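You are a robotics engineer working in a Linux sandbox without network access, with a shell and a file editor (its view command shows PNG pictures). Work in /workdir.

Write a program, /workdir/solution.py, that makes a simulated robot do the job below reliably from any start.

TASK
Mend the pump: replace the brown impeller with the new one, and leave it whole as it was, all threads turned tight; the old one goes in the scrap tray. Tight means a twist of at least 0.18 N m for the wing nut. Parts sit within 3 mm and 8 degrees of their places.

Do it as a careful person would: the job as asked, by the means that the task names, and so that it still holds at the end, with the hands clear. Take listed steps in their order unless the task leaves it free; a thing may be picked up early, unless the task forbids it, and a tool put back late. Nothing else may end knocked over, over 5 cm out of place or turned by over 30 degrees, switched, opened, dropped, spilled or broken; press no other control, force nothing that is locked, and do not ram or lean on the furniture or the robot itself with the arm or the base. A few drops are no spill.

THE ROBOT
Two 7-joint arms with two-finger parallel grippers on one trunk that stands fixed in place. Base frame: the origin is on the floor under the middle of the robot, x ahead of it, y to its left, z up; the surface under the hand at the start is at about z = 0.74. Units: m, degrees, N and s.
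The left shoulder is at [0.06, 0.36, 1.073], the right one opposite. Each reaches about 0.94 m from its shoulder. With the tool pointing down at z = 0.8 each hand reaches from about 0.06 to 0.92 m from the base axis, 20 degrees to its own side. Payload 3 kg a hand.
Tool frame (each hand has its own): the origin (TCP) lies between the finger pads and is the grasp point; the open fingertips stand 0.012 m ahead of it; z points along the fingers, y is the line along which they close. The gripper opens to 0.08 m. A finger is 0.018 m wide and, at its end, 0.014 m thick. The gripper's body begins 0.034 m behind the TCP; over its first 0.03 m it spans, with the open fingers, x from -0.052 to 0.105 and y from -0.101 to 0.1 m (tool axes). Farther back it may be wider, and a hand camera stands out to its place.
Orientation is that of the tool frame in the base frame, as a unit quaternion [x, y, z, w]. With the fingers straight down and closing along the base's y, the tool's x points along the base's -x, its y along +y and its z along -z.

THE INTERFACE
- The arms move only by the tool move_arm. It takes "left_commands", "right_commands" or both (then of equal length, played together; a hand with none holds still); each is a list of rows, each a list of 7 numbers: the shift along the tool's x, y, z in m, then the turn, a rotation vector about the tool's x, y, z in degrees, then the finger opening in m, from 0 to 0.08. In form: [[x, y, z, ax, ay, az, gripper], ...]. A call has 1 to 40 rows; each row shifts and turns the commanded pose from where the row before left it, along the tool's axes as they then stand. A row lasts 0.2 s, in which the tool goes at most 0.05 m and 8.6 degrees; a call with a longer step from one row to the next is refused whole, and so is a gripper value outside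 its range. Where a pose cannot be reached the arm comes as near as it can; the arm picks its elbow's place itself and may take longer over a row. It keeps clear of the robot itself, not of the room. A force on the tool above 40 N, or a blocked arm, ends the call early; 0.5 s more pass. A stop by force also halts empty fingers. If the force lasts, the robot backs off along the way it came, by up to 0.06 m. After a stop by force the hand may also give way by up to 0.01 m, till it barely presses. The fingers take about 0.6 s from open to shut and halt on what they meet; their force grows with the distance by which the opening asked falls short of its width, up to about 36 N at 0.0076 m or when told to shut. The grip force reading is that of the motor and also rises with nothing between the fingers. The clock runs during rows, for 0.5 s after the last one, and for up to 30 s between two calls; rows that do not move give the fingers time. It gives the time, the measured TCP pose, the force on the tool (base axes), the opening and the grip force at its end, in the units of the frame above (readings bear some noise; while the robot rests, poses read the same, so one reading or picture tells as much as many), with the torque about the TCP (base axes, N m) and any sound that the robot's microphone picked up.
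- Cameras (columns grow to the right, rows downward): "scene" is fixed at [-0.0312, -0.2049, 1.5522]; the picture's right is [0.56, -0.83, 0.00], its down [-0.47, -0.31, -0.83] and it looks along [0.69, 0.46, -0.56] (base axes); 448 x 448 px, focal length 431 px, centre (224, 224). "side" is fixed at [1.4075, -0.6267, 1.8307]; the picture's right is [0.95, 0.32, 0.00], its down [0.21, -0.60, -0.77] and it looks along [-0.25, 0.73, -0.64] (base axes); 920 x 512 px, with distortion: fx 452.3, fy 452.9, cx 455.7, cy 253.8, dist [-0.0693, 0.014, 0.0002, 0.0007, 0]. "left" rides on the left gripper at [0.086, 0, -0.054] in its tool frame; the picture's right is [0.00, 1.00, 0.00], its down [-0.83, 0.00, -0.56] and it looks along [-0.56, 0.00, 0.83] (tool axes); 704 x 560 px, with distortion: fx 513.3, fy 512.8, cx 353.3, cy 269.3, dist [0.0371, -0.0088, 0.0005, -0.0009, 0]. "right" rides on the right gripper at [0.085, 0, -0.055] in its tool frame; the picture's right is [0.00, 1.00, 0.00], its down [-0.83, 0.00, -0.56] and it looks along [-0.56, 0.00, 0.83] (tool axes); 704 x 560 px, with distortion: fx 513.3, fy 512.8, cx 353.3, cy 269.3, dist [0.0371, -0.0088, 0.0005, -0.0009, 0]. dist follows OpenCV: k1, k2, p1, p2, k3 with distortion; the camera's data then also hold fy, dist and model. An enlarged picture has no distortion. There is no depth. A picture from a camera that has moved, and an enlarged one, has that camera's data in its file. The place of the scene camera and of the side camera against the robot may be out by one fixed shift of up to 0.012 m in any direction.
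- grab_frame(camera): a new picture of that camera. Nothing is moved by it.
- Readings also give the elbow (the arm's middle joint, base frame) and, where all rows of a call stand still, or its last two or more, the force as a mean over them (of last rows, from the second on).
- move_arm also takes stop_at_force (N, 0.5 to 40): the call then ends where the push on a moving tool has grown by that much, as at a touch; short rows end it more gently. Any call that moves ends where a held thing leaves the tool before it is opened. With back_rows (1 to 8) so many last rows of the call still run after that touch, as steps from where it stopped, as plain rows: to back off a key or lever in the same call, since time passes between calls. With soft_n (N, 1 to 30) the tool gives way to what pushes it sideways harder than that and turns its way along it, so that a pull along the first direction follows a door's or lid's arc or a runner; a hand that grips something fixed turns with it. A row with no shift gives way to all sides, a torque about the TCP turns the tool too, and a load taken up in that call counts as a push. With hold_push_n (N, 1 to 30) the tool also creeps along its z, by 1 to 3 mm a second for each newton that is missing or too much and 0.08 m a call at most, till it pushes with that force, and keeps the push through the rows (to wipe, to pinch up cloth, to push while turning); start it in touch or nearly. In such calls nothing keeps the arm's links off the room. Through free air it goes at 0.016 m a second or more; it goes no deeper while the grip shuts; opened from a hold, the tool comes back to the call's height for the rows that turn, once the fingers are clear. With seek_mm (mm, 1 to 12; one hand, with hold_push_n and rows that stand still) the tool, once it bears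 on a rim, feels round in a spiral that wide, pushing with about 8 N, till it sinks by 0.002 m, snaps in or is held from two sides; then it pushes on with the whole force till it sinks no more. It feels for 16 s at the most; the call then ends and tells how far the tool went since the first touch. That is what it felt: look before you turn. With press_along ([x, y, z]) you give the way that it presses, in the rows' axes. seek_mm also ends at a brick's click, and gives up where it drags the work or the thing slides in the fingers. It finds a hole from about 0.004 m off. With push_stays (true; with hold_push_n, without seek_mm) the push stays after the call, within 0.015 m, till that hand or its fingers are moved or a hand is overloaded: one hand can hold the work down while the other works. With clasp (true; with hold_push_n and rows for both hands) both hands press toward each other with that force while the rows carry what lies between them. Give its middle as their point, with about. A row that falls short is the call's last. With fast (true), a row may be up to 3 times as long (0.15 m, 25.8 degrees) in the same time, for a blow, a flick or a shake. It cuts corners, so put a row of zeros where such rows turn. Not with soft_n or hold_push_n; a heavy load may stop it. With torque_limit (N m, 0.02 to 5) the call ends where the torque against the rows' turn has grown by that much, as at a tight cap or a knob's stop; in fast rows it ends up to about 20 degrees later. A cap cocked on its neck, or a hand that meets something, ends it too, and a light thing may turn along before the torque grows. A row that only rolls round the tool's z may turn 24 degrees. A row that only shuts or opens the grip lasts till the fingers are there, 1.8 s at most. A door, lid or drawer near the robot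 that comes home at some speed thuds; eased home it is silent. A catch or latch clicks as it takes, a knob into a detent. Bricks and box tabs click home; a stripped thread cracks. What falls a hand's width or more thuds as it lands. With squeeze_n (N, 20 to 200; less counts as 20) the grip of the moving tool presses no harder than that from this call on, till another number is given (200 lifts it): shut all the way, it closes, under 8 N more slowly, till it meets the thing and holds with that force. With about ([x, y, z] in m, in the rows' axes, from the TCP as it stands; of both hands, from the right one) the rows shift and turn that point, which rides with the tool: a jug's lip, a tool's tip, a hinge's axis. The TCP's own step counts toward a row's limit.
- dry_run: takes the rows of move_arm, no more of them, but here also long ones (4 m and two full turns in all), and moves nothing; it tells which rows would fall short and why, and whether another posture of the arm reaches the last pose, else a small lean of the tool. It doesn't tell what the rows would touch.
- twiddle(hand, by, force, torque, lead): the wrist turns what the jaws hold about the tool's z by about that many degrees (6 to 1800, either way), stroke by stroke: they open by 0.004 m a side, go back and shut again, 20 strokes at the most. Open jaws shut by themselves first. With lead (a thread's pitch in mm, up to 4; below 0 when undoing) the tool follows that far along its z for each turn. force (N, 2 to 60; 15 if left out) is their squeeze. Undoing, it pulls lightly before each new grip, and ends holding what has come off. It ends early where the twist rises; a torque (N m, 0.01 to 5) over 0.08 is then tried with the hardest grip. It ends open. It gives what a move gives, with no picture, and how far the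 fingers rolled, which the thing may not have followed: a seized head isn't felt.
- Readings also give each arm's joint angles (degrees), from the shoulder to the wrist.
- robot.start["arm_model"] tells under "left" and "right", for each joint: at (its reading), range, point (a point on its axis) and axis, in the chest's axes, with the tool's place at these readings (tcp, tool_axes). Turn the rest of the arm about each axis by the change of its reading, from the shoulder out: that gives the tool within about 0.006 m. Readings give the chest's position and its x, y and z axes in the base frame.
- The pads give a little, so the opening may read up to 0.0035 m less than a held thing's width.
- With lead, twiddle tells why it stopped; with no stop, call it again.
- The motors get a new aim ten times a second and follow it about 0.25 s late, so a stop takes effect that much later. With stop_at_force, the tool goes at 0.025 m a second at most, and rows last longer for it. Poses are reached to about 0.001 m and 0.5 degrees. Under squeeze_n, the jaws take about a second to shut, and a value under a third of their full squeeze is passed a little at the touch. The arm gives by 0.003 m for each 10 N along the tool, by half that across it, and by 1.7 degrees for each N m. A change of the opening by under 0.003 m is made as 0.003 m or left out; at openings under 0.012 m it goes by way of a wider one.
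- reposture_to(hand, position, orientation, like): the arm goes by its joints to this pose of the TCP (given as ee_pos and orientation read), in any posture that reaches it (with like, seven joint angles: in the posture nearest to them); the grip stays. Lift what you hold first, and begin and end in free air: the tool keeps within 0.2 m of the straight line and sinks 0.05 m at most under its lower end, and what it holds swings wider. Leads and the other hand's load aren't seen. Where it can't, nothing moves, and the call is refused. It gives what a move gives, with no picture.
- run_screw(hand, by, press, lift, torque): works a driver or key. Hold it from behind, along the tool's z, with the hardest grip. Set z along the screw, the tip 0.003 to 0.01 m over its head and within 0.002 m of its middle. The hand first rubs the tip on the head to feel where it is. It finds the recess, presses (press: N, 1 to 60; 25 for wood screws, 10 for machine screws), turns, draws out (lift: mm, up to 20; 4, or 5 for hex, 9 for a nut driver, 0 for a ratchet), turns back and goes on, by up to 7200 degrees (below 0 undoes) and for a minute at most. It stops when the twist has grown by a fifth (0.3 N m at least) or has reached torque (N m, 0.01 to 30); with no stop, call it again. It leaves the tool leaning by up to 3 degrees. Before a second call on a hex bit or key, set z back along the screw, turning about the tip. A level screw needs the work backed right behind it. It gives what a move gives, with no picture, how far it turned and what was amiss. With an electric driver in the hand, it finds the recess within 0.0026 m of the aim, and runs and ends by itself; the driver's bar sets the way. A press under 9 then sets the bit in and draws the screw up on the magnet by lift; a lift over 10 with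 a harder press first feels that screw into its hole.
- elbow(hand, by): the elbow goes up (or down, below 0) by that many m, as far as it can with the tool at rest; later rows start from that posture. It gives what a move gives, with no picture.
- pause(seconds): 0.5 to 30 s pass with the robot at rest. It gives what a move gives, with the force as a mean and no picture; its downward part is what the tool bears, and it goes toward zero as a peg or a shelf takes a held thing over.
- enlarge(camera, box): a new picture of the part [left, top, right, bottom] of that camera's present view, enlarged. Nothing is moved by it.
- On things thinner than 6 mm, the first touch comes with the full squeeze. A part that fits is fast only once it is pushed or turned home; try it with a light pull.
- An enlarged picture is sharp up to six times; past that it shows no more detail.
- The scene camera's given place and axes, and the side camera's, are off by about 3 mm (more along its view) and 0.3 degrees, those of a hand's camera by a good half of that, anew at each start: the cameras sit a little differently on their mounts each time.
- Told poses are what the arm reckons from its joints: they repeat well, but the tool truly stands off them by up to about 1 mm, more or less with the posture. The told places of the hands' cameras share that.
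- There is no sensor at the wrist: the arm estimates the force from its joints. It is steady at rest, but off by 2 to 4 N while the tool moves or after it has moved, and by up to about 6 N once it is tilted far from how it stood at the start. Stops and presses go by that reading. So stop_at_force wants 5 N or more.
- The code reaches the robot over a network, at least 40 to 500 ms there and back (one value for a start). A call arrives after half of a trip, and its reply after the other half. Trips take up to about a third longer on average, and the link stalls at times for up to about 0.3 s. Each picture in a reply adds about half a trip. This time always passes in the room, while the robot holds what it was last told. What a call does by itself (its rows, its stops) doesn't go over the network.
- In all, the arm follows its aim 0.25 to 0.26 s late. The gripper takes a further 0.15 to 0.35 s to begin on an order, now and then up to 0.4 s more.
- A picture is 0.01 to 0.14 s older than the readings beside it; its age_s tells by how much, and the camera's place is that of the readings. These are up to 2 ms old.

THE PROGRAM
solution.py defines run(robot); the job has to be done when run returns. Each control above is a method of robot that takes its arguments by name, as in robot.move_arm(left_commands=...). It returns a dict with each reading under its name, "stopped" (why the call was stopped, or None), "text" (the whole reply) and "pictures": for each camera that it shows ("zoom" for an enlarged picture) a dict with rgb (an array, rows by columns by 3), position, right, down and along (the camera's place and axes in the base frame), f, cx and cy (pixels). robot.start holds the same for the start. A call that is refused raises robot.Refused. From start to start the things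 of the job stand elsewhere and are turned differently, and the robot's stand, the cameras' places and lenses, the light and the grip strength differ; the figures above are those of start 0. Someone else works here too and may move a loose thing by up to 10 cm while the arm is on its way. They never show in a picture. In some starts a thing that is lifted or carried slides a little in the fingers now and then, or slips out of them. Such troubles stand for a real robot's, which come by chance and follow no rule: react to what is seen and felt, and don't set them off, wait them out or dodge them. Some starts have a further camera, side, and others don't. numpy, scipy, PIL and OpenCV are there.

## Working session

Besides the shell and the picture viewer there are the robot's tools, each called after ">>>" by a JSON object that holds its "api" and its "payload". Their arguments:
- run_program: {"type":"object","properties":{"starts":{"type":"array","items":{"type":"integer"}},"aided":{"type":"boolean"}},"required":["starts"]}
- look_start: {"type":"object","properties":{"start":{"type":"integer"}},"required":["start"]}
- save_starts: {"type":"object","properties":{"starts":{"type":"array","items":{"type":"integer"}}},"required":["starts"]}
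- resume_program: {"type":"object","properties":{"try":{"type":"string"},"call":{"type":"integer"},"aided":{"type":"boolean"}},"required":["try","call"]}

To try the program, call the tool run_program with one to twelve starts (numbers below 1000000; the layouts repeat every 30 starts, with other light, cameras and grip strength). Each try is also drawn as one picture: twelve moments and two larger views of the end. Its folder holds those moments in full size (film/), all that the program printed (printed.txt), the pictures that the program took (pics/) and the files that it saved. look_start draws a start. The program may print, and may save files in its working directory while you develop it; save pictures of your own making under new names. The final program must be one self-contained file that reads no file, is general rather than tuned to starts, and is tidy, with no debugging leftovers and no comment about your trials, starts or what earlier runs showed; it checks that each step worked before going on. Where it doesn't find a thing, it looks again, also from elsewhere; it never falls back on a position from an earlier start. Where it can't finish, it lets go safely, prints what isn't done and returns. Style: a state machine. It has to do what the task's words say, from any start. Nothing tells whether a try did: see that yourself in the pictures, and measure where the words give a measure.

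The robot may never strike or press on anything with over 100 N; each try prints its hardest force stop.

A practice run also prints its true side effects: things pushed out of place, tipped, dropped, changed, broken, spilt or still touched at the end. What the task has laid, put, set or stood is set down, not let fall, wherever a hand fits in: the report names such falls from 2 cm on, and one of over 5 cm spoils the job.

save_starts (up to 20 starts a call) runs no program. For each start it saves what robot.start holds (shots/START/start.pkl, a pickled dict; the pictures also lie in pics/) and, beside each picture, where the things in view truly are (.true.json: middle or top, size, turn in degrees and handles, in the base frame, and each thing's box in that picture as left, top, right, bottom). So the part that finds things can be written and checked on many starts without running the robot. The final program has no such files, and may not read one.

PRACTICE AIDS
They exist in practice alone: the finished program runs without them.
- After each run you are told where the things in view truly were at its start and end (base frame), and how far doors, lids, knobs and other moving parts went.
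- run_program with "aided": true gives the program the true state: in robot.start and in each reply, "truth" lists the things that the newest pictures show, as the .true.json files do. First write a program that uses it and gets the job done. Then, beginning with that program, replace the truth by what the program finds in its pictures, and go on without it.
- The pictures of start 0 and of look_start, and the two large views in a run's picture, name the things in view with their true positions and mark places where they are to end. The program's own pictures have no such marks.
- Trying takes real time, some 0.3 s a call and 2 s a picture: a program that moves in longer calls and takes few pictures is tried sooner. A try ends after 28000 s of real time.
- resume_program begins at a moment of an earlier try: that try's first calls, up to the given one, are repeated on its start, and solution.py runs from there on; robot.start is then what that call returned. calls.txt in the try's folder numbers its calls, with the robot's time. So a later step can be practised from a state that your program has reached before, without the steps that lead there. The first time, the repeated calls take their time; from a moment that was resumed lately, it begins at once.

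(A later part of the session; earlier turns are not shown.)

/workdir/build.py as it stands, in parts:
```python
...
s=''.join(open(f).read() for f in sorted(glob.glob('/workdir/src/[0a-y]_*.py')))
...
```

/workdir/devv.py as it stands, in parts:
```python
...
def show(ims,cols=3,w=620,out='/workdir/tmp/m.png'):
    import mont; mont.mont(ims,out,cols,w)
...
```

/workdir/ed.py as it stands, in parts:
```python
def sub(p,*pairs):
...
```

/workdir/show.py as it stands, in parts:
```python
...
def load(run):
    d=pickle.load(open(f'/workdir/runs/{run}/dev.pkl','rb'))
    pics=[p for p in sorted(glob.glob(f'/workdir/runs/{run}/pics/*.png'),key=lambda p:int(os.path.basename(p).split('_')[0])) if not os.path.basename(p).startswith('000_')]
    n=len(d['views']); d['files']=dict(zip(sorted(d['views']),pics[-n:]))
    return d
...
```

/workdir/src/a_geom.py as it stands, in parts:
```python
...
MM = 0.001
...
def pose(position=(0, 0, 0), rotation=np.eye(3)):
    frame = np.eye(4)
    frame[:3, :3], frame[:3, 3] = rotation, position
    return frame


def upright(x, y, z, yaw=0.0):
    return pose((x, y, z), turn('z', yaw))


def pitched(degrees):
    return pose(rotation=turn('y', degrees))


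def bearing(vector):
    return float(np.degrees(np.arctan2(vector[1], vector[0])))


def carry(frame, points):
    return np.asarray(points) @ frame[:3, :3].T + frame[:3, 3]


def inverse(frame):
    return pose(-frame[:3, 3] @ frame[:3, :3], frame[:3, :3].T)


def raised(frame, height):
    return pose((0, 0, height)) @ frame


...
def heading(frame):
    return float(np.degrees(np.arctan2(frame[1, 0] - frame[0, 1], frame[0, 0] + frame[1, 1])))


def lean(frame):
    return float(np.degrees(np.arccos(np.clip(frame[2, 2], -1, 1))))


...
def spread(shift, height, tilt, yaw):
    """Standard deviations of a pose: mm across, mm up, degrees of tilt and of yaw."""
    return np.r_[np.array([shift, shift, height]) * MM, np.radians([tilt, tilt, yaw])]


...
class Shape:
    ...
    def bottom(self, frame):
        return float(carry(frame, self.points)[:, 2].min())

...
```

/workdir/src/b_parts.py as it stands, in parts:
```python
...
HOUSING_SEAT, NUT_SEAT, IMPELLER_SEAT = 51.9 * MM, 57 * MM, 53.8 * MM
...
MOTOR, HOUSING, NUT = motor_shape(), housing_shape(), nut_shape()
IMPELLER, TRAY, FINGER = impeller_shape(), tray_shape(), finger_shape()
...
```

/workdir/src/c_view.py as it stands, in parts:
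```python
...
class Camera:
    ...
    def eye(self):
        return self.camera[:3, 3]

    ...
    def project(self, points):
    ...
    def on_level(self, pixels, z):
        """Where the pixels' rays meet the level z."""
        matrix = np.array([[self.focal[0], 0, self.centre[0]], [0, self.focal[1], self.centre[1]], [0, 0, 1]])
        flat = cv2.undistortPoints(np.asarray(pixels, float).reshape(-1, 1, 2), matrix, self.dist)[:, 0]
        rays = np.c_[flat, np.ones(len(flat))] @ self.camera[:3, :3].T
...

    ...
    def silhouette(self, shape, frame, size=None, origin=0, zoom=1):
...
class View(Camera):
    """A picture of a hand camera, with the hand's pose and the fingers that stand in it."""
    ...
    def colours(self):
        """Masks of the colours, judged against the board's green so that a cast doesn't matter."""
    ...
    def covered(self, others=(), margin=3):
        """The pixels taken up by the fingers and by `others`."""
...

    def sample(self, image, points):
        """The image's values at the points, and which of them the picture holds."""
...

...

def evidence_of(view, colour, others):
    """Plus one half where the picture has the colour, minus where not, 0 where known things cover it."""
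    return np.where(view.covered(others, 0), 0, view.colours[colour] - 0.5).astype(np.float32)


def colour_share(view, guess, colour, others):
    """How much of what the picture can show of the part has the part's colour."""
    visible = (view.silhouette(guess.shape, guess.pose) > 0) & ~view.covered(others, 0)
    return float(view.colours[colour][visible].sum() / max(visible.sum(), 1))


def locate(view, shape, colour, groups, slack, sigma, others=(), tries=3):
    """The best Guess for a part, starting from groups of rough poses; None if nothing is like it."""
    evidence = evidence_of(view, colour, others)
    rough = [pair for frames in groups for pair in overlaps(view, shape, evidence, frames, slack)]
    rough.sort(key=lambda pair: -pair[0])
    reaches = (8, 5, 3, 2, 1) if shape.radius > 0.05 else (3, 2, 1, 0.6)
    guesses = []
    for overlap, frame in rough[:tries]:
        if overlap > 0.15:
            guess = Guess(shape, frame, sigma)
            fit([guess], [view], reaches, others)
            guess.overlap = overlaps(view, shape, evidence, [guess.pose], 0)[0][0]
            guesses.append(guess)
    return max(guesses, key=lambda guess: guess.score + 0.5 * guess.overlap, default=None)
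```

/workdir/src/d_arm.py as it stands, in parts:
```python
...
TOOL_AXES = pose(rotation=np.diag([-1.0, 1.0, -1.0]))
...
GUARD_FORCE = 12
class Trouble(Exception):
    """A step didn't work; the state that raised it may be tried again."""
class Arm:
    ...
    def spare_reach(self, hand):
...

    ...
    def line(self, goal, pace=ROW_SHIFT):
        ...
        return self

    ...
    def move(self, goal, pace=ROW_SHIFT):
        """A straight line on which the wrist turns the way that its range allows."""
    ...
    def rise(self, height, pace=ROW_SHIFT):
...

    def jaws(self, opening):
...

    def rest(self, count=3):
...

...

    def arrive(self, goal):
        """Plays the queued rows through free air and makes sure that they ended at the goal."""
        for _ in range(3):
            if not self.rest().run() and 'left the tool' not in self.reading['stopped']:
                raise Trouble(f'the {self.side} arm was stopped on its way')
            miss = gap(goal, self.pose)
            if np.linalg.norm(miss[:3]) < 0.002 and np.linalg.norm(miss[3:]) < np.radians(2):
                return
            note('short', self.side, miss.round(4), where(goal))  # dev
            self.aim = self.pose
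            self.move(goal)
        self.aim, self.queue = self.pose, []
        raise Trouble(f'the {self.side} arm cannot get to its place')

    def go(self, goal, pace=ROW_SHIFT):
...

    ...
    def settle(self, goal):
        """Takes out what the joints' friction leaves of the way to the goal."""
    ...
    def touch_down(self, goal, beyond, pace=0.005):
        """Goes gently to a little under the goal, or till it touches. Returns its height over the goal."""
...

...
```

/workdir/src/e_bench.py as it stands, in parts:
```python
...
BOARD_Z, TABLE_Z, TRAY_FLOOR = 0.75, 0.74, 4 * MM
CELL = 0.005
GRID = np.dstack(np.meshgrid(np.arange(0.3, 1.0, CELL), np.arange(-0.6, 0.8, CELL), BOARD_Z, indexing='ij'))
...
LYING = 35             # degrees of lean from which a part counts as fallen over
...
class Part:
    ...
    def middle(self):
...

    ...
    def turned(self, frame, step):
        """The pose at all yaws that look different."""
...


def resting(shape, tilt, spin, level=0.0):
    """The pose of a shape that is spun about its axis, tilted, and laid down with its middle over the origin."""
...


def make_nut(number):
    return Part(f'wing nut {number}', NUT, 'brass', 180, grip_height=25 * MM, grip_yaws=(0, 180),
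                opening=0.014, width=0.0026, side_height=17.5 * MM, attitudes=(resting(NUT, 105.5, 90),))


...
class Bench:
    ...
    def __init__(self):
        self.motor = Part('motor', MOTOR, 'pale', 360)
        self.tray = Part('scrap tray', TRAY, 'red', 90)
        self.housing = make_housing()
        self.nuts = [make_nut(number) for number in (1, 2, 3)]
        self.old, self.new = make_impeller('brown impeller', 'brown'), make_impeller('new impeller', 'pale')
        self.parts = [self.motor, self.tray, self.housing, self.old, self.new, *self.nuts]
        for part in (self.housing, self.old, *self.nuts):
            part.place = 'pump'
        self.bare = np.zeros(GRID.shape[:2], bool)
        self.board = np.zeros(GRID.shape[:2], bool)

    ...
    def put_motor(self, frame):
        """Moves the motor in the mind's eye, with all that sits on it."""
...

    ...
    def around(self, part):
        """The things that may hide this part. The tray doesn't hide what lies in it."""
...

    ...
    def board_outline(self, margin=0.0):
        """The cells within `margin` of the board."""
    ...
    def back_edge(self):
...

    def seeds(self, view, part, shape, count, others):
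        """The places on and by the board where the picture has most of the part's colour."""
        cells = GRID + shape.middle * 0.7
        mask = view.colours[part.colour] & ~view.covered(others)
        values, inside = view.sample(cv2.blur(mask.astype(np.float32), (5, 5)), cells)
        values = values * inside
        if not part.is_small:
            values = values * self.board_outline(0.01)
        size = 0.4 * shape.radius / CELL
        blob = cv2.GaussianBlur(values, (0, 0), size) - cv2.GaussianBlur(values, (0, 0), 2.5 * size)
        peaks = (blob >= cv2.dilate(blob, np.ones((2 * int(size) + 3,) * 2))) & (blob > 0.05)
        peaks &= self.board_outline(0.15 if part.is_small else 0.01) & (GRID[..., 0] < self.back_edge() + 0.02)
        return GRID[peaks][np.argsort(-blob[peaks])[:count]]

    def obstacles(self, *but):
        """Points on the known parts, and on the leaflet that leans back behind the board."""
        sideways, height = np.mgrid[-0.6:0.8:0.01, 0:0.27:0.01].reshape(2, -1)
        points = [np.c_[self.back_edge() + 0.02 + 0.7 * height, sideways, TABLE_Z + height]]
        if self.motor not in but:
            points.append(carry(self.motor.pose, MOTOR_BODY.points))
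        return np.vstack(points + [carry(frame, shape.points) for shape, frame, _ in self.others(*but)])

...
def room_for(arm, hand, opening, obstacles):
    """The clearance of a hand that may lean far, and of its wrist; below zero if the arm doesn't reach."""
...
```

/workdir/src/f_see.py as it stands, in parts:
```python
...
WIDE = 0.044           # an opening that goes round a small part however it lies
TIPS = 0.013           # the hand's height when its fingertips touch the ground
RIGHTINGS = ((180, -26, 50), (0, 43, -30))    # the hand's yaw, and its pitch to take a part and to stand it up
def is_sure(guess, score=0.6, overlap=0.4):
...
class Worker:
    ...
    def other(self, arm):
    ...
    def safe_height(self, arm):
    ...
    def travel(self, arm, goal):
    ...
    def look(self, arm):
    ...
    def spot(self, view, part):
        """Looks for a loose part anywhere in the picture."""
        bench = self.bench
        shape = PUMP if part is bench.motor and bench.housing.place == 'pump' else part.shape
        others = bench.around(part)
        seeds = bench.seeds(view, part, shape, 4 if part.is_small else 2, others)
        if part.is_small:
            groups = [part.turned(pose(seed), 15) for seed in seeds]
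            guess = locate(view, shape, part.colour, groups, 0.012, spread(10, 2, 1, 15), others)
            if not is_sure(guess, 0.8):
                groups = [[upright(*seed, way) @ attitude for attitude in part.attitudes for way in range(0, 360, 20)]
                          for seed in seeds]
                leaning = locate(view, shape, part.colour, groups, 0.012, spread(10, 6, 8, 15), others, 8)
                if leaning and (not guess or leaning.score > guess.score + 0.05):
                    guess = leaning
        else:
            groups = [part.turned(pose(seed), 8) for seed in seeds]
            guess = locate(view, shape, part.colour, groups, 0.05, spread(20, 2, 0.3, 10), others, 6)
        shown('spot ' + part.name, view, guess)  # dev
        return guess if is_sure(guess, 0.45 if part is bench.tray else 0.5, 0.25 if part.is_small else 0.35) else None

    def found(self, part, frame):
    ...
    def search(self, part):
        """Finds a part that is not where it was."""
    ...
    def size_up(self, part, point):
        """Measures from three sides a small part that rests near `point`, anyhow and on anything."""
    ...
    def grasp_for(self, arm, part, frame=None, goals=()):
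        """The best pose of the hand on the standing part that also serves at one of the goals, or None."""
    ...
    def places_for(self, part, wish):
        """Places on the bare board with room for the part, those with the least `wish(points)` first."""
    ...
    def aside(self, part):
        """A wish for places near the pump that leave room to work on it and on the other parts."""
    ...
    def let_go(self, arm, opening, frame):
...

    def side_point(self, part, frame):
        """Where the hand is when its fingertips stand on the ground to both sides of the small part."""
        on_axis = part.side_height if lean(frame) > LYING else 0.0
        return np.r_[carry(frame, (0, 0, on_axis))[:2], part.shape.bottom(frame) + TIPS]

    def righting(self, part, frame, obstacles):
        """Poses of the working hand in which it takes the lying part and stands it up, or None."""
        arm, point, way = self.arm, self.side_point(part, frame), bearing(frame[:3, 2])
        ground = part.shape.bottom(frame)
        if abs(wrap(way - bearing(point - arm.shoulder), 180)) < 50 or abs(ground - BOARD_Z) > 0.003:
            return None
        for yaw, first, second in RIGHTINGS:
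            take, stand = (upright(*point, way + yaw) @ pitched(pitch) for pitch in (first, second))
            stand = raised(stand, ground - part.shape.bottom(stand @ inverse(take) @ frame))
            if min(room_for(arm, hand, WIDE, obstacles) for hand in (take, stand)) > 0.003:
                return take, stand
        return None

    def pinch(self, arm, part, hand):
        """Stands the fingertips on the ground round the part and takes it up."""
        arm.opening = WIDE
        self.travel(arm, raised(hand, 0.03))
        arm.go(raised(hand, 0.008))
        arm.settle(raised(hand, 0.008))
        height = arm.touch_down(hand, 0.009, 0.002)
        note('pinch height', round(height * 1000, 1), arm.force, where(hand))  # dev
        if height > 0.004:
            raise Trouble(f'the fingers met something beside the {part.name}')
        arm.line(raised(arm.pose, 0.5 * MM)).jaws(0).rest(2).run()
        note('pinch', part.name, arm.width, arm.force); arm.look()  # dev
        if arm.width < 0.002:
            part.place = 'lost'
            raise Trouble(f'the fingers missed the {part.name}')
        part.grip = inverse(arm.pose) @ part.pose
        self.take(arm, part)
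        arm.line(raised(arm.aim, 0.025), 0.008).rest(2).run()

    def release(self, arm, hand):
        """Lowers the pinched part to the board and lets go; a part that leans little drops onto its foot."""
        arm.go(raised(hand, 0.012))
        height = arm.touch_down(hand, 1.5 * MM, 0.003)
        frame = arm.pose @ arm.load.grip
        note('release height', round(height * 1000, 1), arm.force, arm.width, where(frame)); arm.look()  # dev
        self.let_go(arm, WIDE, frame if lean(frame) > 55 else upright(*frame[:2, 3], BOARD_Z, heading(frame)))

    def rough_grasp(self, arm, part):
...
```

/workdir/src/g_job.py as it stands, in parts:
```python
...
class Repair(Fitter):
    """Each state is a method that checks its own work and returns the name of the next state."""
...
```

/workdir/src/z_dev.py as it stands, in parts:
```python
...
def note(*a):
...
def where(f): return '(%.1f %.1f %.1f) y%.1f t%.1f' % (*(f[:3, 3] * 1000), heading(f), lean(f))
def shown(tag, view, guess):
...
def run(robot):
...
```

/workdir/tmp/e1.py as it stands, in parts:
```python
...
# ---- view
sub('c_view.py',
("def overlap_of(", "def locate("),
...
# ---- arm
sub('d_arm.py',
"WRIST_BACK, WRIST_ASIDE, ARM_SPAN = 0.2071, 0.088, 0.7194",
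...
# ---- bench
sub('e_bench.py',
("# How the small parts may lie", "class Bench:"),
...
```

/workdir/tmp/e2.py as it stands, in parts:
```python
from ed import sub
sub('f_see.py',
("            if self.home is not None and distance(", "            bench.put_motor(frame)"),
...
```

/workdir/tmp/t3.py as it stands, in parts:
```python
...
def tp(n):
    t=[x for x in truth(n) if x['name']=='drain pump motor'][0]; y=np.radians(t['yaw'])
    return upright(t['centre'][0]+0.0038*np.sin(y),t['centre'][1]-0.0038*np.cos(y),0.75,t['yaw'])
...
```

View /workdir/tmp/m.png

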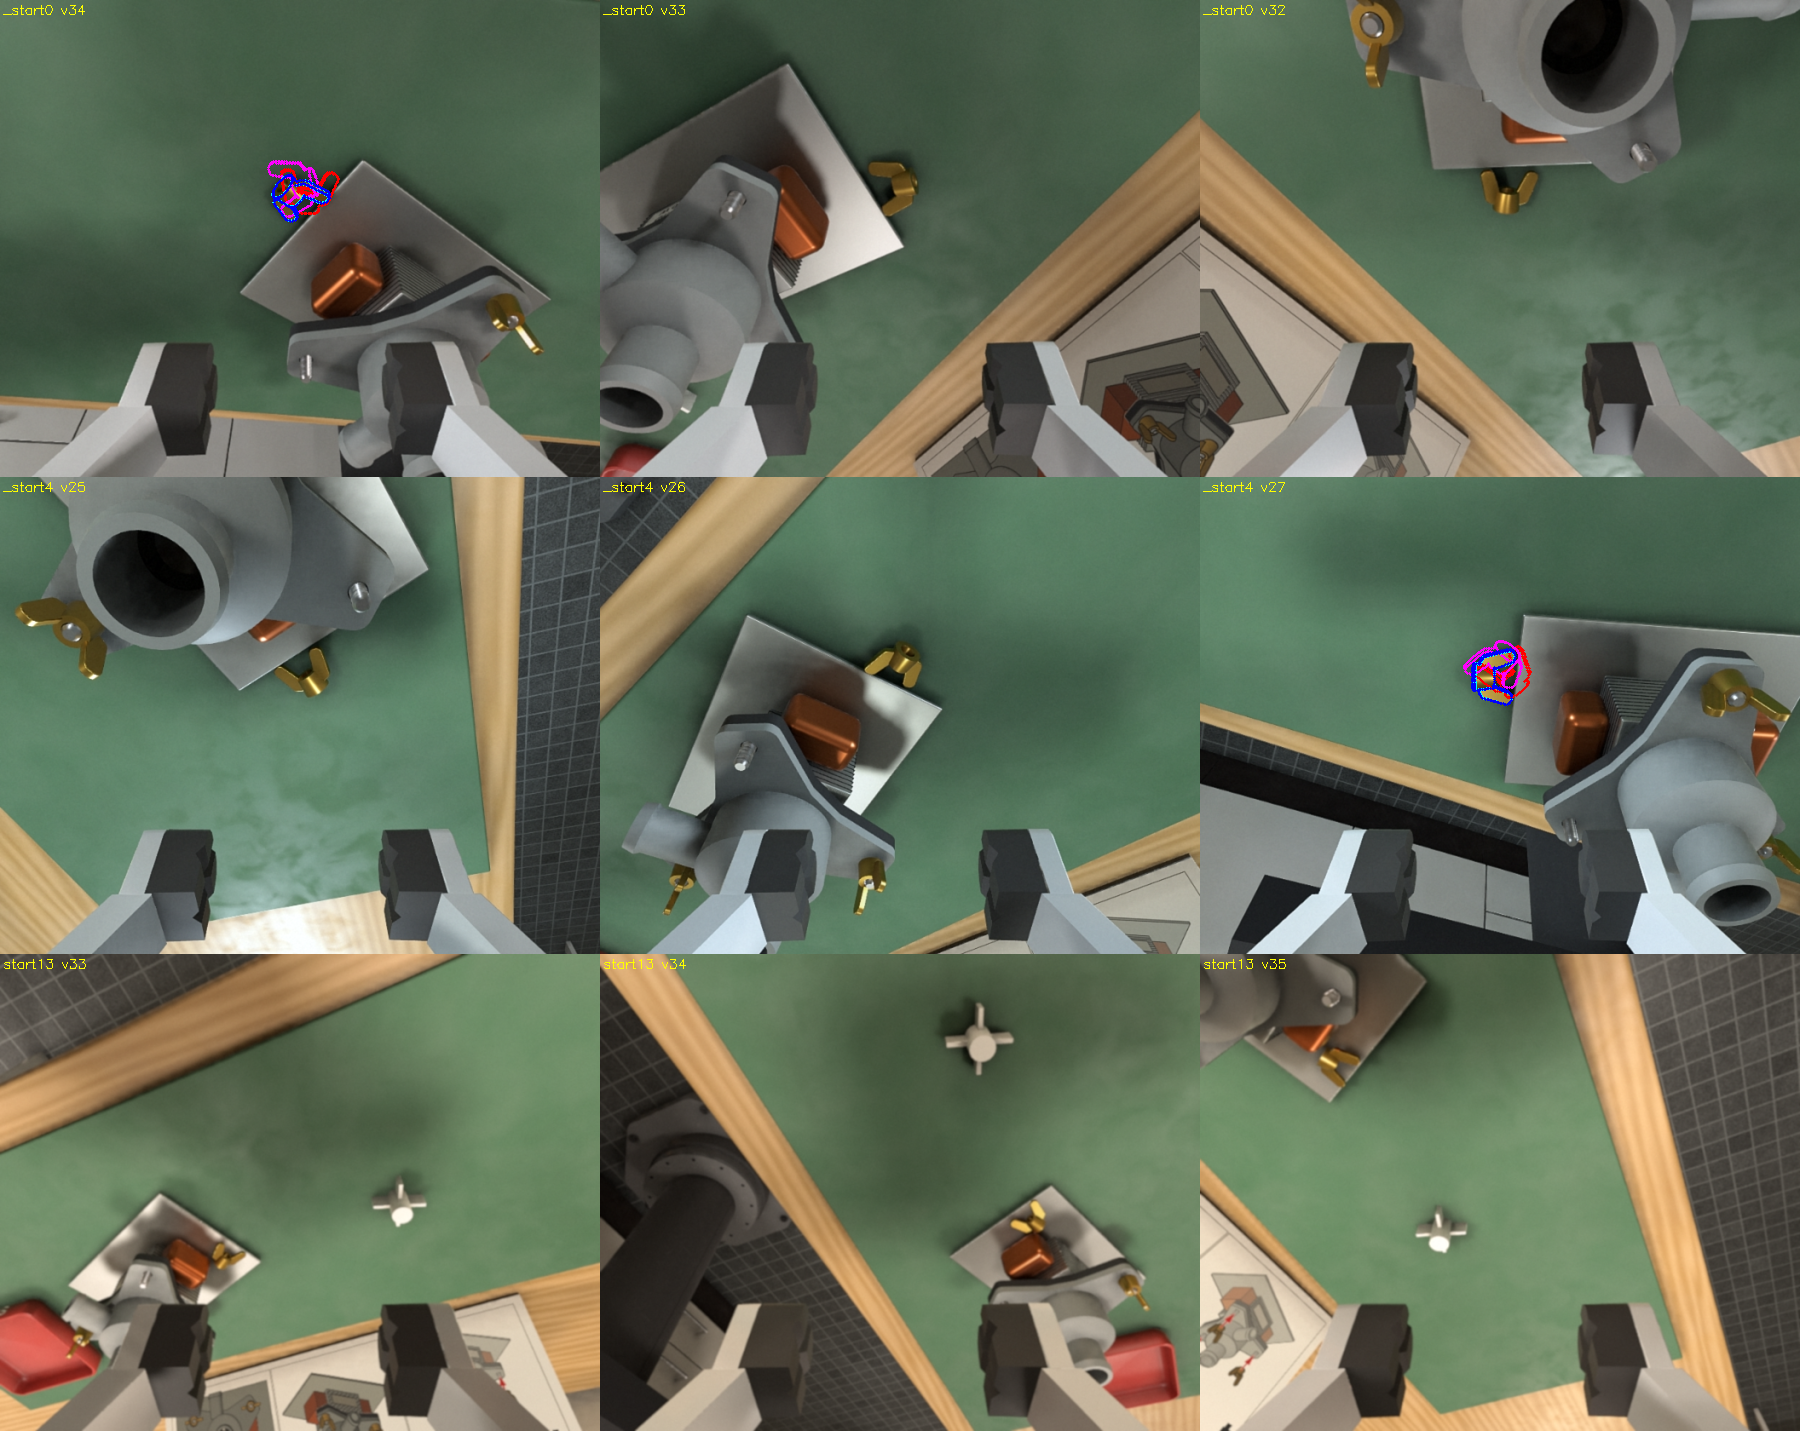

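```bash
cd /workdir && grep -l -E "slipped|left the tool" runs/*/log.txt runs/*/printed.txt 2>/dev/null; for f in $(grep -l -E "slipped|left the tool" runs/*/log.txt); do echo "== $f"; grep -n -B4 -A3 -E "slipped|left the tool" $f | cut -c1-170 | head -40; done
```

```text
runs/014_start15/log.txt
runs/020_start15/log.txt
runs/020_start7/log.txt
runs/014_start15/printed.txt
runs/020_start15/printed.txt
== runs/014_start15/log.txt
58-  278 #109 nut pull 2.3 [0.4 0.2 0.6]
59-  280 #110 nut pull 6.5 [0.2 0.1 0.5]
60-  286 #114 load wing nut 2 (-1.0 0.5 -25.4) y-0.2 t0.1 s0.93 o0.00 n81 v38
61-  286 #114   grip moved [-0.09  0.35  0.12] [ 0.1 -0.3 -0.2]
62:  288 #115 stop right stopped in row 4 (right hand): the held thing left the tool; the commanded pose is now the measured one [-0.7 -0.3  0.4] (621.5 -239.8 804.6) y26
63:  290 #116 PRINT take_off_nuts: the wing nut 2 slipped out of the fingers
64-  296 #119 spot wing nut 1 none v39
65-  300 #121 spot wing nut 1 (842.1 -85.8 751.4) y-176.2 t97.2 s0.52 o0.21 n44 v40
66-  305 #123 spot wing nut 1 (606.4 -234.8 752.8) y-74.9 t97.9 s0.77 o0.80 n120 v41
== runs/020_start15/log.txt
229-  807 #390 settle [-0.9  0.1 -0. ] [-0.  -0.2 -0.1]
230-  811 #392 grasp housing 0.0295 [-1.3 -0.5  1.9]
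231-  813 #394 load housing (-0.2 0.8 -54.5) y-90.1 t0.2 s0.82 o0.00 n232 v103
232-  813 #394   grip moved [ 0.21  0.83 -0.08] [0.2 0.1 0. ]
233:  815 #395 stop right stopped in row 3 (right hand): the held thing left the tool; the commanded pose is now the measured one [-1.4 -0.4  1.1] (628.7 60.4 904.0) y-7.
234:  816 #396 PRINT fit_housing: the housing slipped out of the fingers
235-  820 #398 spot housing (644.4 60.7 750.4) y-103.1 t0.1 s0.72 o0.94 n263 v104
236-  820 #398 ===== fit_housing
237-  824 #400 refit housing (644.5 61.4 750.3) y-103.1 t0.1 s0.79 o0.93 n273 v105
== runs/020_start7/log.txt
320-  940 #562 pump (611.9 188.0 749.8) y-90.9 t0.1 s0.75 o0.00 n243 v131
321-  940 #562 wings s0.80 n136 off [-0.2 -0.1] yaw -1.1 dz 0.01 lift 1.4 err [ 0.2  0.5 -0.1]
322-  947 #566 pump (611.9 188.1 749.7) y-90.9 t0.1 s0.75 o0.00 n245 v132
323-  947 #566 wings s0.80 n129 off [-0.1  0. ] yaw -1.2 dz 0.08 lift 0.9 err [-0.1  0.6  0.3]
324:  952 #569 stop left stopped in row 1 (left hand): the held thing left the tool; the commanded pose is now the measured one [-1.1 -0.1  0.2] (583.6 234.9 842.6) y-170
325-  952 #569 PRINT put_on_nuts: the left arm was stopped on its way
326-  954 #570 ===== put_on_nuts
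327-  957 #572 pump (611.3 188.3 749.9) y-91.0 t0.1 s0.74 o0.00 n375 v133
```

```bash
cd /workdir && for r in runs/020_*; do echo "== $r"; grep -A1 "load " $r/log.txt | grep -v '^--' | paste - - | awk '{print}' | sed 's/  */ /g' | grep -E "grip moved" | awk '{s=$0; sub(/.*grip moved/,"",s); gsub(/[\[\]]/," ",s); n=split(s,a," "); m=0; for(i=1;i<=3;i++) if (a[i]*a[i]>1.2) m=1; for(i=4;i<=6;i++) if (a[i]*a[i]>6) m=1; if(m) print}' | cut -c1-170; done
```

```text
== runs/020_start0
 153 #90 load wing nut 1 (1.5 -0.1 -25.4) y179.5 t0.6 s0.89 o0.00 n66 v25	 153 #90 grip moved [ 1.58 -0.82 0.24] [-0.2 -0.7 -0.2]
== runs/020_start13
 467 #266 load wing nut 3 (-0.3 0.5 -24.5) y0.5 t0.4 s0.90 o0.00 n71 v69	 467 #266 grip moved [0.13 1.13 0.26] [-0.3 0. 0.3]
== runs/020_start15
 221 #103 load wing nut 1 (0.2 0.5 -27.8) y0.1 t0.9 s0.90 o0.00 n85 v28	 221 #103 grip moved [ 0.02 0.18 -1.99] [-0.5 1. -0.1]
 392 #182 load wing nut 2 (-0.3 0.5 -26.7) y0.3 t1.8 s0.92 o0.00 n85 v49	 392 #182 grip moved [-0.29 0.5 -1.38] [-0.2 1.5 0.4]
 708 #334 load brown impeller (-15.9 0.7 -24.6) y176.6 t33.3 s0.90 o0.00 n133 v88	 708 #334 grip moved [-1.74 0.69 0.78] [-0.8 3.5 -1.3]
== runs/020_start2
 490 #266 load wing nut 3 (0.4 0.1 -28.0) y179.8 t1.0 s0.90 o0.00 n84 v70	 490 #266 grip moved [-0.01 0.82 -2.99] [-0.8 0.7 -0. ]
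 601 #321 load brown impeller (-15.3 0.2 -24.7) y6.3 t33.3 s0.88 o0.00 n128 v80	 601 #321 grip moved [-0.56 0.23 0.35] [2. 3.2 3.5]
 717 #388 load new impeller (-0.8 0.3 -32.4) y-45.0 t0.3 s0.89 o0.00 n115 v101	 717 #388 grip moved [ 0.02 -0.12 -6.03] [-0.2 0.3 0.1]
 1132 #624 load wing nut 3 (-0.4 0.1 -28.2) y-0.0 t0.4 s0.92 o0.00 n89 v152	 1132 #624 grip moved [-0.17 -0.02 -2.77] [ 0.3 -0.2 0.3]
== runs/020_start4
== runs/020_start7
 151 #87 load wing nut 1 (-1.5 -0.6 -25.4) y-180.0 t0.3 s0.90 o0.00 n86 v25	 151 #87 grip moved [-1.72 -0.57 -0.29] [-0.3 -0.1 0.2]
 293 #167 load wing nut 2 (-1.9 -0.6 -25.4) y180.0 t0.7 s0.91 o0.00 n85 v44	 293 #167 grip moved [-1.75 -0.74 -0.11] [-0.3 0.6 0. ]
 436 #248 load wing nut 3 (-2.3 -0.5 -26.3) y-180.0 t0.9 s0.87 o0.00 n88 v63	 436 #248 grip moved [-1.47 -0.75 -0.65] [0.3 0.9 0.1]
 577 #328 load new impeller (-0.9 0.1 -26.5) y-45.0 t0.3 s0.92 o0.00 n103 v79	 577 #328 grip moved [-2.01 0.07 0.17] [-0.2 -0.4 -0.1]
```

```bash
cd /workdir && grep -l dry_run runs/*/solution.py | head; grep -h -i -E "dry|fall short|falls short|would" runs/*/printed.txt runs/*/log.txt 2>/dev/null | sort | uniq -c | sort -rn | cut -c1-420 | head -12; python3 -c "
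import pickle;d=pickle.load(open('shots/0/start.pkl','rb'));print(d['arm_model']['left'])"; cat ed.py; ls tmp | head -80
```

```text
runs/017_start0/solution.py
      1    24 #20 phi 0 theta 20 out | right hand would fall short: row 19 (row 19: the arm would meet the other arm; short by 0.006 m and 0.0 degrees; no clear posture reaches the last pose from here; it does with the tool turned by [0.0, -14.0, -5.0] degrees about the base axes)
      1    23 #18 phi 0 theta 0 out | right hand would fall short: row 13, 14, 15, 16, 17, 18, 19 (row 13: the arm would meet the other arm; short by 0.009 m and 0.0 degrees; no clear posture reaches the last pose from here; it does with the tool turned by [21.0, 21.0, 0.0] degrees about the base axes)
{'at': [0.35, -10.83, 0.65, 130.0, 0.15, 60.83, 0.92], 'range': [[-164.0, 164.0], [-99.0, 99.0], [-164.0, 164.0], [6.0, 174.0], [-164.0, 164.0], [-33.0, 179.0], [-209.0, 119.0]], 'point': [[0.06, 0.36, 0.0], [0.06, 0.36, 0.0], [0.0006, 0.3604, 0.3104], [0.0816, 0.3589, 0.3259], [0.4571, 0.3527, 0.2107], [0.4571, 0.3527, 0.2107], [0.5451, 0.3512, 0.1037]], 'axis': [[0.0, 0.0, -1.0], [0.0061, 1.0, 0.0], [0.1879, -0.0012, -0.9822], [0.0173, 0.9998, 0.0021], [-0.8731, 0.0141, 0.4874], [0.016, 0.9999, -0.0002], [0.0, 0.0002, 1.0]], 'slides': [False, False, False, False, False, False, False], 'tcp': [0.5451, 0.3512, 0.0037], 'tool_axes': [[-1.0, -0.0001, 0.0], [-0.0001, 1.0, -0.0002], [0.0, -0.0002, -1.0]]}
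def sub(p,*pairs):
    p='/workdir/src/'+p; s=open(p).read()
    for a,b in zip(pairs[::2],pairs[1::2]):
        if isinstance(a,tuple):
            i=s.index(a[0]); j=s.index(a[1],i) if a[1] else len(s); s=s[:i]+b+s[j:]
        else:
            assert s.count(a)==1,(p,a,s.count(a)); s=s.replace(a,b)
    open(p,'w').write(s)
a.png
d.pkl
e1.py
e2.py
m.png
m0.png
m1.png
m2.png
src_020
t1.py
t2.py
t3.py
t4.py
t5.py
t6.py
t7.py
t8.py
x1.py
x2.py
x3.py
x4.py
x5.py
x6.py
```

```bash
cd /workdir && python3 - <<'EOF'
from ed import sub
sub('c_view.py',
("def evidence_of(view", "def locate("), '''def colour_share(view, guess, colour, others):
    """How much of what the picture can show of the part has the part's colour."""
    visible = (view.silhouette(guess.shape, guess.pose) > 0) & ~view.covered(others, 0)
    return float(view.colours[colour][visible].sum() / max(visible.sum(), 1))


''',
"def locate(view, shape, colour, groups, slack, sigma, others=(), tries=3):", "def locate(view, shape, evidence, groups, slack, sigma, others=(), tries=3):",
"    evidence = evidence_of(view, colour, others)\n", "")
sub('e_bench.py',
("    def seeds(self", "    def obstacles("), '''    def evidence(self, view, part):
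        """Plus one half where the picture has the part's colour, minus where not, 0 where known things explain it."""
        others = self.around(part)
        alike = [other for other in others if other[0] is NUT] if part.shape is NUT else others
        coloured = view.colours[part.colour]
        explained = np.where(coloured, view.covered(alike, 2), view.covered(others, 0))
        return np.where(explained, 0, coloured - 0.5).astype(np.float32)

    def seeds(self, view, part, shape, evidence):
        """The places on and by the board where the picture has most of the part's colour."""
        values, inside = view.sample(cv2.blur(np.float32(evidence > 0), (5, 5)), GRID + shape.middle * 0.7)
        values = values * inside
        if not part.is_small:
            values = values * self.board_outline(0.01)
        size = 0.4 * shape.radius / CELL
        blob = cv2.GaussianBlur(values, (0, 0), size) - cv2.GaussianBlur(values, (0, 0), 2.5 * size)
        peaks = (blob >= cv2.dilate(blob, np.ones((2 * int(size) + 3,) * 2))) & (blob > 0.05)
        peaks &= self.board_outline(0.15 if part.is_small else 0.01) & (GRID[..., 0] < self.back_edge() + 0.02)
        return list(GRID[peaks][np.argsort(-blob[peaks])[:4 if part.is_small else 2]])

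    def on_flange(self, view, seeds, shape):
        """The places on the pump's flange that look the same as the seeds."""
        if self.motor.pose is None or not seeds:
            return []
        level = BOARD_Z + NUT_SEAT
        places = view.on_level(view.project(seeds + shape.middle * 0.7), level + 0.7 * shape.middle[2])
        return [np.r_[place[:2], level] for place in places
                if np.linalg.norm(place[:2] - self.motor.pose[:2, 3]) < 0.065]

''',
"attitudes=(resting(NUT, 105.5, 90),))", "\n                attitudes=(resting(NUT, 97, 75), resting(NUT, 97, 105), resting(NUT, 130, 0)))",
)
sub('f_see.py',
("        others = bench.around(part)\n        seeds", "        shown('spot "), '''        others, evidence = bench.around(part), bench.evidence(view, part)
        seeds = bench.seeds(view, part, shape, evidence)
        if part.is_small:
            seeds += bench.on_flange(view, seeds, shape)
            groups = [part.turned(pose(seed), 15) for seed in seeds]
            guess = locate(view, shape, evidence, groups, 0.012, spread(10, 2, 1, 15), others)
            if not is_sure(guess, 0.8):
                groups = [[upright(*seed, way) @ attitude for attitude in part.attitudes for way in range(0, 360, 20)]
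                          for seed in seeds]
                leaning = locate(view, shape, evidence, groups, 0.012, spread(10, 6, 12, 15), others, 10)
                if leaning and (not guess or leaning.score > guess.score + 0.05):
                    guess = leaning
        else:
            groups = [part.turned(pose(seed), 8) for seed in seeds]
            guess = locate(view, shape, evidence, groups, 0.05, spread(20, 2, 0.3, 10), others, 6)
''')
EOF
cat > tmp/h.py <<'EOF'
"""offline harness"""
import sys,pickle,json,glob,subprocess,numpy as np,cv2
sys.path.insert(0,'/workdir')
subprocess.run('python3 /workdir/build.py --out /workdir/tmp/sol.py >/dev/null',shell=True)
exec(open('/workdir/tmp/sol.py').read())
import show
class Fake:
    class Refused(Exception): pass
    def __init__(s,n): s.start=pickle.load(open(f'/workdir/shots/{n}/start.pkl','rb'))
    def dry_run(s,**k): return dict(text='ok')
def things(n):
    T={}
    for f in glob.glob(f'/workdir/shots/{n}/pics/*.true.json'):
        for t in json.load(open(f))['things']:
            if 'centre' in t: T[t['name']]=t
    return T
def scene(n, motor=None):
    job=Repair(Fake(n)); b=job.bench; T=things(n)
    m=T['drain pump motor']; b.put_motor(upright(*(motor or m['centre'][:2]),BOARD_Z,m['yaw'])); b.motor.place='bench'
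    t=T['scrap tray']; b.tray.pose=upright(*t['centre'][:2],BOARD_Z,t['yaw']); b.tray.place='bench'
    if 'impeller' in T:
        t=T['impeller']; b.new.pose=upright(*t['centre'][:2],BOARD_Z,t['yaw']); b.new.place='bench'
    t=T['green parts board']; q=carry(inverse(upright(*t['centre'],t['yaw'])),GRID)
    b.board=(abs(q[...,0])<t['size'][0]/2)&(abs(q[...,1])<t['size'][1]/2); b.bare=b.board.copy()
    job.arm=max(job.arms,key=job.spare_at_studs)
    for a in job.arms: a.calibrated=True
    return job
def view_of(run,v,job):
    d=show.load(run); w=d['views'][v]; rgb=cv2.imread(d['files'][v])[...,::-1]; T=w['told']
    pic=dict(rgb=rgb,position=T[:3,3],right=T[:3,0],down=T[:3,1],along=T[:3,2],f=w['focal'][0],fy=w['focal'][1],cx=w['centre'][0]+.5,cy=w['centre'][1]+.5,dist=w['dist'])
    hand=w['hand']; fingers=[(FINGER,hand@upright(0,0,0,s)@pose((0,w['width']/2,0))@TOOL_AXES,0.8*MM) for s in (0,180)]
    return View(pic,inverse(T)@w['camera'],hand,fingers,w['tint'])
EOF
cat > tmp/t9.py <<'EOF'
exec(open('/workdir/tmp/h.py').read())
import time
for n,motor,vs in ((0,None,(31,32,33,34)),(4,None,(24,25,26,27)),(13,(0.751,0.095),(33,34,35,36)),(15,(0.742,-0.091),(26,27,28,29)),(2,(0.759,0.144),(26,27,28,29)),(7,None,(24,25,26,27))):
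    job=scene(n,motor); nut=job.bench.nuts[1]; nut.place='lost'; print('start',n)
    for v in vs:
        view=view_of(f'023_start{n}',v,job); t=time.time(); job.spot(view,nut); print('   %.1fs'%(time.time()-t))
EOF
python3 tmp/t9.py | paste - - | cut -c1-200; sed -n '/^def make_nut/,/^$/p' src/e_bench.py
```

```text
start 0	    0 #0 spot wing nut 2 (634.6 232.8 750.4) y-23.7 t95.7 s0.82 o0.75 n151 v0
   0.5s	    0 #0 spot wing nut 2 (632.4 237.6 752.1) y-31.4 t98.6 s0.69 o0.86 n125 v0
   0.6s	    0 #0 spot wing nut 2 (631.6 233.6 754.1) y-21.3 t96.1 s0.79 o0.80 n128 v0
   0.4s	    0 #0 spot wing nut 2 (629.6 235.1 754.4) y-25.2 t96.4 s0.66 o0.83 n102 v0
   0.7s	start 4
    0 #0 spot wing nut 2 (511.5 409.3 752.3) y10.3 t97.5 s0.68 o0.73 n106 v0	   0.4s
    0 #0 spot wing nut 2 (509.3 412.7 753.8) y8.4 t97.2 s0.69 o0.82 n128 v0	   0.6s
    0 #0 spot wing nut 2 (509.4 410.3 754.9) y8.6 t97.4 s0.75 o0.80 n118 v0	   0.8s
    0 #0 spot wing nut 2 (504.7 408.9 749.0) y1.0 t97.3 s0.70 o0.85 n115 v0	   0.8s
start 13	    0 #0 spot wing nut 2 (755.1 151.0 754.8) y-136.1 t90.0 s0.65 o0.38 n71 v0
   0.4s	    0 #0 spot wing nut 2 (751.4 150.1 757.5) y-137.6 t101.8 s0.77 o0.32 n61 v0
   0.4s	    0 #0 spot wing nut 2 (752.0 155.1 758.5) y-140.4 t95.2 s0.77 o0.44 n125 v0
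   0.4s	    0 #0 spot wing nut 2 (750.3 153.7 760.1) y-138.4 t97.3 s0.75 o0.46 n123 v0
   0.4s	start 15
    0 #0 spot wing nut 2 (694.7 -168.7 754.5) y117.6 t93.1 s0.71 o0.57 n69 v0	   0.6s
    0 #0 spot wing nut 2 (693.3 -169.9 754.3) y117.5 t92.3 s0.68 o0.68 n111 v0	   0.8s
    0 #0 spot wing nut 2 (694.7 -169.5 755.5) y123.8 t92.7 s0.81 o0.69 n133 v0	   0.8s
    0 #0 spot wing nut 2 (695.2 -171.3 753.8) y122.0 t93.8 s0.58 o0.64 n91 v0	   0.6s
start 2	    0 #0 spot wing nut 2 (742.2 209.5 757.1) y-129.8 t126.3 s0.77 o0.53 n77 v0
   0.5s	    0 #0 spot wing nut 2 (739.9 220.6 753.2) y-113.9 t111.9 s0.47 o0.30 n49 v0
   0.4s	    0 #0 spot wing nut 2 (737.5 211.6 760.1) y-139.4 t106.3 s0.68 o0.58 n119 v0
   0.7s	    0 #0 spot wing nut 2 (734.3 213.4 762.1) y-130.7 t115.6 s0.51 o0.51 n82 v0
   0.5s	start 7
    0 #0 spot wing nut 2 (707.4 -102.4 750.2) y5.1 t0.4 s0.78 o0.52 n94 v0	   0.4s
    0 #0 spot wing nut 2 (708.1 -102.8 749.6) y5.1 t0.3 s0.79 o0.70 n110 v0	   0.4s
    0 #0 spot wing nut 2 (708.2 -103.1 749.7) y5.4 t0.1 s0.83 o0.72 n98 v0	   0.1s
    0 #0 spot wing nut 2 (708.0 -102.6 749.6) y4.8 t0.7 s0.80 o0.78 n103 v0	   0.4s
def make_nut(number):
    return Part(f'wing nut {number}', NUT, 'brass', 180, grip_height=25 * MM, grip_yaws=(0, 180),
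                opening=0.014, width=0.0026, side_height=17.5 * MM, 
                attitudes=(resting(NUT, 97, 75), resting(NUT, 97, 105), resting(NUT, 130, 0)))
```

```bash
cd /workdir && python3 - <<'EOF'
from ed import sub
sub('e_bench.py', "side_height=17.5 * MM, \n", "side_height=17.5 * MM,\n")
sub('d_arm.py',
"    def arrive(self, goal):", '''    def can_go(self, goal):
        """Asks, without moving, whether the arm gets to the goal from where it stands."""
        start = self.aim
        rows, self.queue, self.aim = self.move(goal).queue[:40], [], start
        text = self.robot.dry_run(**{self.side + '_commands': rows})['text']
        note('dry', where(goal), text[:200])  # dev
        return 'would fall short: row' not in text

    def arrive(self, goal):''')
sub('f_see.py',
("    def side_point(self", None), '''    def righting(self, part, frame, obstacles):
        """Poses of the working hand in which it takes the lying part and stands it up, or None."""
        arm, way, ground = self.arm, bearing(frame[:3, 2]), part.shape.bottom(frame)
        point = np.r_[carry(frame, (0, 0, part.side_height))[:2], ground + TIPS]
        level_across = abs(frame[2, 0]) < 0.5 or part.shape is not NUT
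        if not level_across or abs(ground - BOARD_Z) > 0.003:
            return None
        for yaw, first, second in RIGHTINGS:
            take, stand = (upright(*point, way + yaw) @ pitched(pitch) for pitch in (first, second))
            stand = raised(stand, ground - part.shape.bottom(stand @ inverse(take) @ frame))
            if min(room_for(arm, hand, WIDE, obstacles) for hand in (take, stand)) > 0.003:
                return take, stand
        return None

    def pinch(self, arm, part, hand, opening):
        """Stands the fingertips on the ground round the part and takes it up."""
        arm.opening = opening
        self.travel(arm, hand @ pose((0, 0, 0.1)))
        above = raised(hand, 0.004) @ pose((0, 0, 0.004))
        if not arm.line(above, 0.01).rest(2).run(stop_at_force=GUARD_FORCE):
            raise Trouble(f'the hand met something beside the {part.name}')
        arm.settle(above)
        height = arm.touch_down(hand, 0.009, 0.002)
        note('pinch height', round(height * 1000, 1), arm.force, where(hand))  # dev
        if height > 0.006:
            raise Trouble(f'the fingers met something beside the {part.name}')
        arm.line(raised(arm.pose, 0.5 * MM)).jaws(0).rest(2).run()
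        note('pinch', part.name, arm.width, arm.force); arm.look()  # dev
        if arm.width < 0.002:
            part.place = 'lost'
            raise Trouble(f'the fingers missed the {part.name}')
        part.grip = inverse(arm.pose) @ part.pose
        self.take(arm, part)
        arm.line(raised(arm.aim, 0.006), 0.003).rise(0.03, 0.01).rest(2).run()

    def release(self, arm, hand):
        """Lowers the pinched part to the board and lets go; a part that leans little drops onto its foot."""
        arm.go(raised(hand, 0.012))
        height = arm.touch_down(hand, 1.5 * MM, 0.003)
        frame = arm.pose @ arm.load.grip
        note('release height', round(height * 1000, 1), arm.force, arm.width, where(frame)); arm.look()  # dev
        self.let_go(arm, WIDE, frame if lean(frame) > 55 else upright(*frame[:2, 3], BOARD_Z, heading(frame)))

    def rough_grasps(self, part):
        """The arms, poses and openings with which a small part can be pinched where it rests, the best first."""
        points = carry(part.pose, part.shape.points[::3])
        ground = points[:, 2].min()
        obstacles = self.bench.obstacles(part)
        obstacles = obstacles[np.linalg.norm(obstacles - part.middle, axis=1) < 0.33]
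        options = []
        for lift, yaw, pitch, ahead in product((0, 5.5 * MM), range(0, 360, 15), (0, 15, 30, 45, -15, -26),
                                               np.arange(-8, 9, 4) * MM):
            hand = upright(*part.middle[:2], ground + TIPS + lift, yaw) @ pose((ahead, 0, 0)) @ pitched(pitch)
            x, y, z = carry(inverse(hand), points).T
            share = np.mean((abs(x) < 0.008) & (z > -0.011))
            if share > 0.3:
                low, high = np.percentile(y[abs(x) < 0.012], (0, 100))
                hand, opening = hand @ pose((0, (low + high) / 2, 0)), high - low + 0.007
                in_the_way = obstacles[obstacles[:, 2] > ground + lift + 1.5 * MM]
                for arm in self.arms:
                    room = room_for(arm, hand, opening, in_the_way)
                    if room > 0.002:
                        merit = min(room, 0.008) + 0.01 * share - 0.00005 * abs(pitch) - 0.002 * (arm is not self.arm)
                        options.append((merit, arm, hand, opening))
        return [option[1:] for option in sorted(options, key=lambda option: -option[0])]

    def open_place(self, arm, part, grasp):
        """The pose in which `arm` lays the pinched part where the working hand has room for it, or None."""
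        obstacles = self.bench.obstacles(part)
        pivot = pose(-np.r_[part.middle[:2], part.shape.bottom(part.pose)])
        lying = resting(part.shape, 97, 90) if lean(part.pose) > LYING else np.eye(4)
        for point in self.places_for(part, self.aside(part))[:300:3]:
            if min(arm.spare_reach(pose(point)), self.arm.spare_reach(pose(point))) > 0.03:
                across = bearing(point - self.arm.shoulder) + 90
                for way in across + np.array([0, 180, 25, -25, 155, -155]):
                    hand = upright(*point, way - bearing(part.pose[:3, 2])) @ pivot @ grasp
                    frame = upright(*point, way) @ lying
                    if room_for(arm, hand, WIDE, obstacles) > 0.005 and (
                            self.righting(part, frame, obstacles) or self.grasp_for(self.arm, part, frame) is not None):
                        return hand
        return None

    def tidy_up(self, part):
        """Stands a fallen small part up, or else moves it to where that and a grasp are possible."""
        guess = self.size_up(part, part.middle)
        if guess is None:
            return self.search(part)
        self.found(part, guess.pose)
        if self.grasp_for(self.arm, part) is not None:
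            return
        poses = lean(part.pose) > LYING and self.righting(part, part.pose, self.bench.obstacles(part))
        if poses and all(self.arm.can_go(hand) for hand in poses):
            self.pinch(self.arm, part, poses[0], WIDE)
            return self.release(self.arm, poses[1])
        for arm, grasp, opening in self.rough_grasps(part)[3 * self.setbacks::5][:12]:
            place = self.open_place(arm, part, grasp)
            if place is not None:
                self.travel(arm, upright(*grasp[:2, 3], self.safe_height(arm), heading(grasp)))
                if arm.can_go(grasp):
                    self.pinch(arm, part, grasp, opening)
                    self.travel(arm, raised(place, 0.03))
                    return self.release(arm, place)
        raise Trouble(f'neither hand can get at the {part.name}')
''')
EOF
cat > tmp/t10.py <<'EOF'
exec(open('/workdir/tmp/h.py').read())
import time
for n,motor,vs in ((0,None,(32,33,34)),(4,None,(25,26,27)),(13,(0.751,0.095),(34,35,36)),(15,(0.742,-0.091),(27,28,29)),(2,(0.759,0.144),(27,28,29)),(7,None,(25,26,27))):
    job=scene(n,motor); nut=job.bench.nuts[1]; nut.place='lost'; print('start',n)
    if n==7: job.bench.new.pose=upright(0.727,-0.091,0.75,168)
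    views=iter([view_of(f'023_start{n}',v,job) for v in vs])
    job.look_down_on=lambda *a: next(views)
    g=job.size_up(nut,np.array([0.6,0.1,0.75])); job.found(nut,g.pose)
    t=time.time(); o=job.rough_grasps(nut); print(len(o),'%.1fs'%(time.time()-t), 'righting',job.righting(nut,nut.pose,job.bench.obstacles(nut)) is not None)
    for a,h,op in o[:15:5]:
        t=time.time(); p=job.open_place(a,nut,h)
        print('  ',a.side,where(h),round(op,3),'room %.4f'%room_for(a,h,op,job.bench.obstacles(nut)), None if p is None else where(p),'%.1fs'%(time.time()-t))
EOF
python3 tmp/t10.py | grep -v spot | cut -c1-200
```

```text
start 0
    0 #0 size up wing nut 2 (630.8 235.1 756.8) y-25.0 t96.5 s0.65 o0.00 n326 v0
50 0.9s righting False
   left (627.1 234.9 762.8) y-120.0 t15.0 0.035 room 0.0093 (483.1 -12.5 763.1) y-122.5 t15.0 0.1s
   left (628.8 227.4 768.3) y-150.0 t15.0 0.036 room 0.0010 (484.5 -20.0 768.6) y-152.5 t15.0 0.1s
   left (630.4 232.4 768.3) y-135.0 t15.0 0.036 room 0.0044 (486.3 -15.1 768.6) y-137.5 t15.0 0.1s
start 4
    0 #0 size up wing nut 2 (508.8 410.8 756.6) y8.3 t97.3 s0.67 o0.00 n344 v0
27 0.6s righting False
   left (511.2 409.3 762.6) y-75.0 t15.0 0.035 room 0.0053 (600.2 481.9 763.0) y98.4 t15.0 0.0s
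   left (511.0 409.2 768.1) y-75.0 t15.0 0.036 room 0.0063 (600.4 482.0 768.5) y98.4 t15.0 0.0s
   left (511.9 405.3 768.1) y-75.0 t26.0 0.036 room 0.0053 (599.9 485.9 768.5) y98.4 t26.0 0.0s
start 13
    0 #0 size up wing nut 2 (750.8 154.2 761.6) y-140.0 t97.9 s0.66 o0.00 n331 v0
11 0.6s righting False
   left (746.0 171.5 767.5) y-105.0 t26.0 0.036 room 0.0000 (665.1 263.3 763.0) y38.6 t26.0 0.0s
   left (743.9 167.2 767.5) y-90.0 t15.0 0.036 room 0.0000 (669.4 265.5 763.0) y53.6 t15.0 0.0s
   left (748.7 170.9 767.5) y-120.0 t26.0 0.035 room 0.0000 (663.3 265.4 763.0) y23.6 t26.0 0.0s
start 15
    0 #0 size up wing nut 2 (694.5 -170.0 756.3) y121.0 t93.6 s0.62 o0.00 n306 v0
0 0.8s righting False
start 2
    0 #0 size up wing nut 2 (736.1 214.4 766.2) y-123.3 t130.0 s0.74 o0.00 n309 v0
49 1.0s righting False
   left (729.1 220.7 768.3) y75.0 t30.0 0.034 room 0.0000 (619.3 281.6 768.6) y24.5 t30.0 0.0s
   left (728.6 216.2 768.3) y90.0 t45.0 0.036 room 0.0000 (615.5 279.2 768.6) y39.5 t45.0 0.0s
   left (728.6 224.2 768.3) y-90.0 t26.0 0.036 room 0.0022 (621.7 284.3 768.6) y-140.5 t26.0 0.0s
start 7
    0 #0 size up wing nut 2 (708.0 -102.8 750.0) y4.9 t0.4 s0.77 o0.00 n364 v0
7 0.7s righting False
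   right (701.0 -106.6 763.0) y-150.0 t15.0 0.021 room 0.0039 (610.7 8.0 763.0) y86.8 t15.0 0.0s
   right (701.2 -107.3 763.0) y45.0 t15.0 0.025 room 0.0022 (610.0 -8.2 763.0) y101.8 t15.0 0.0s
```

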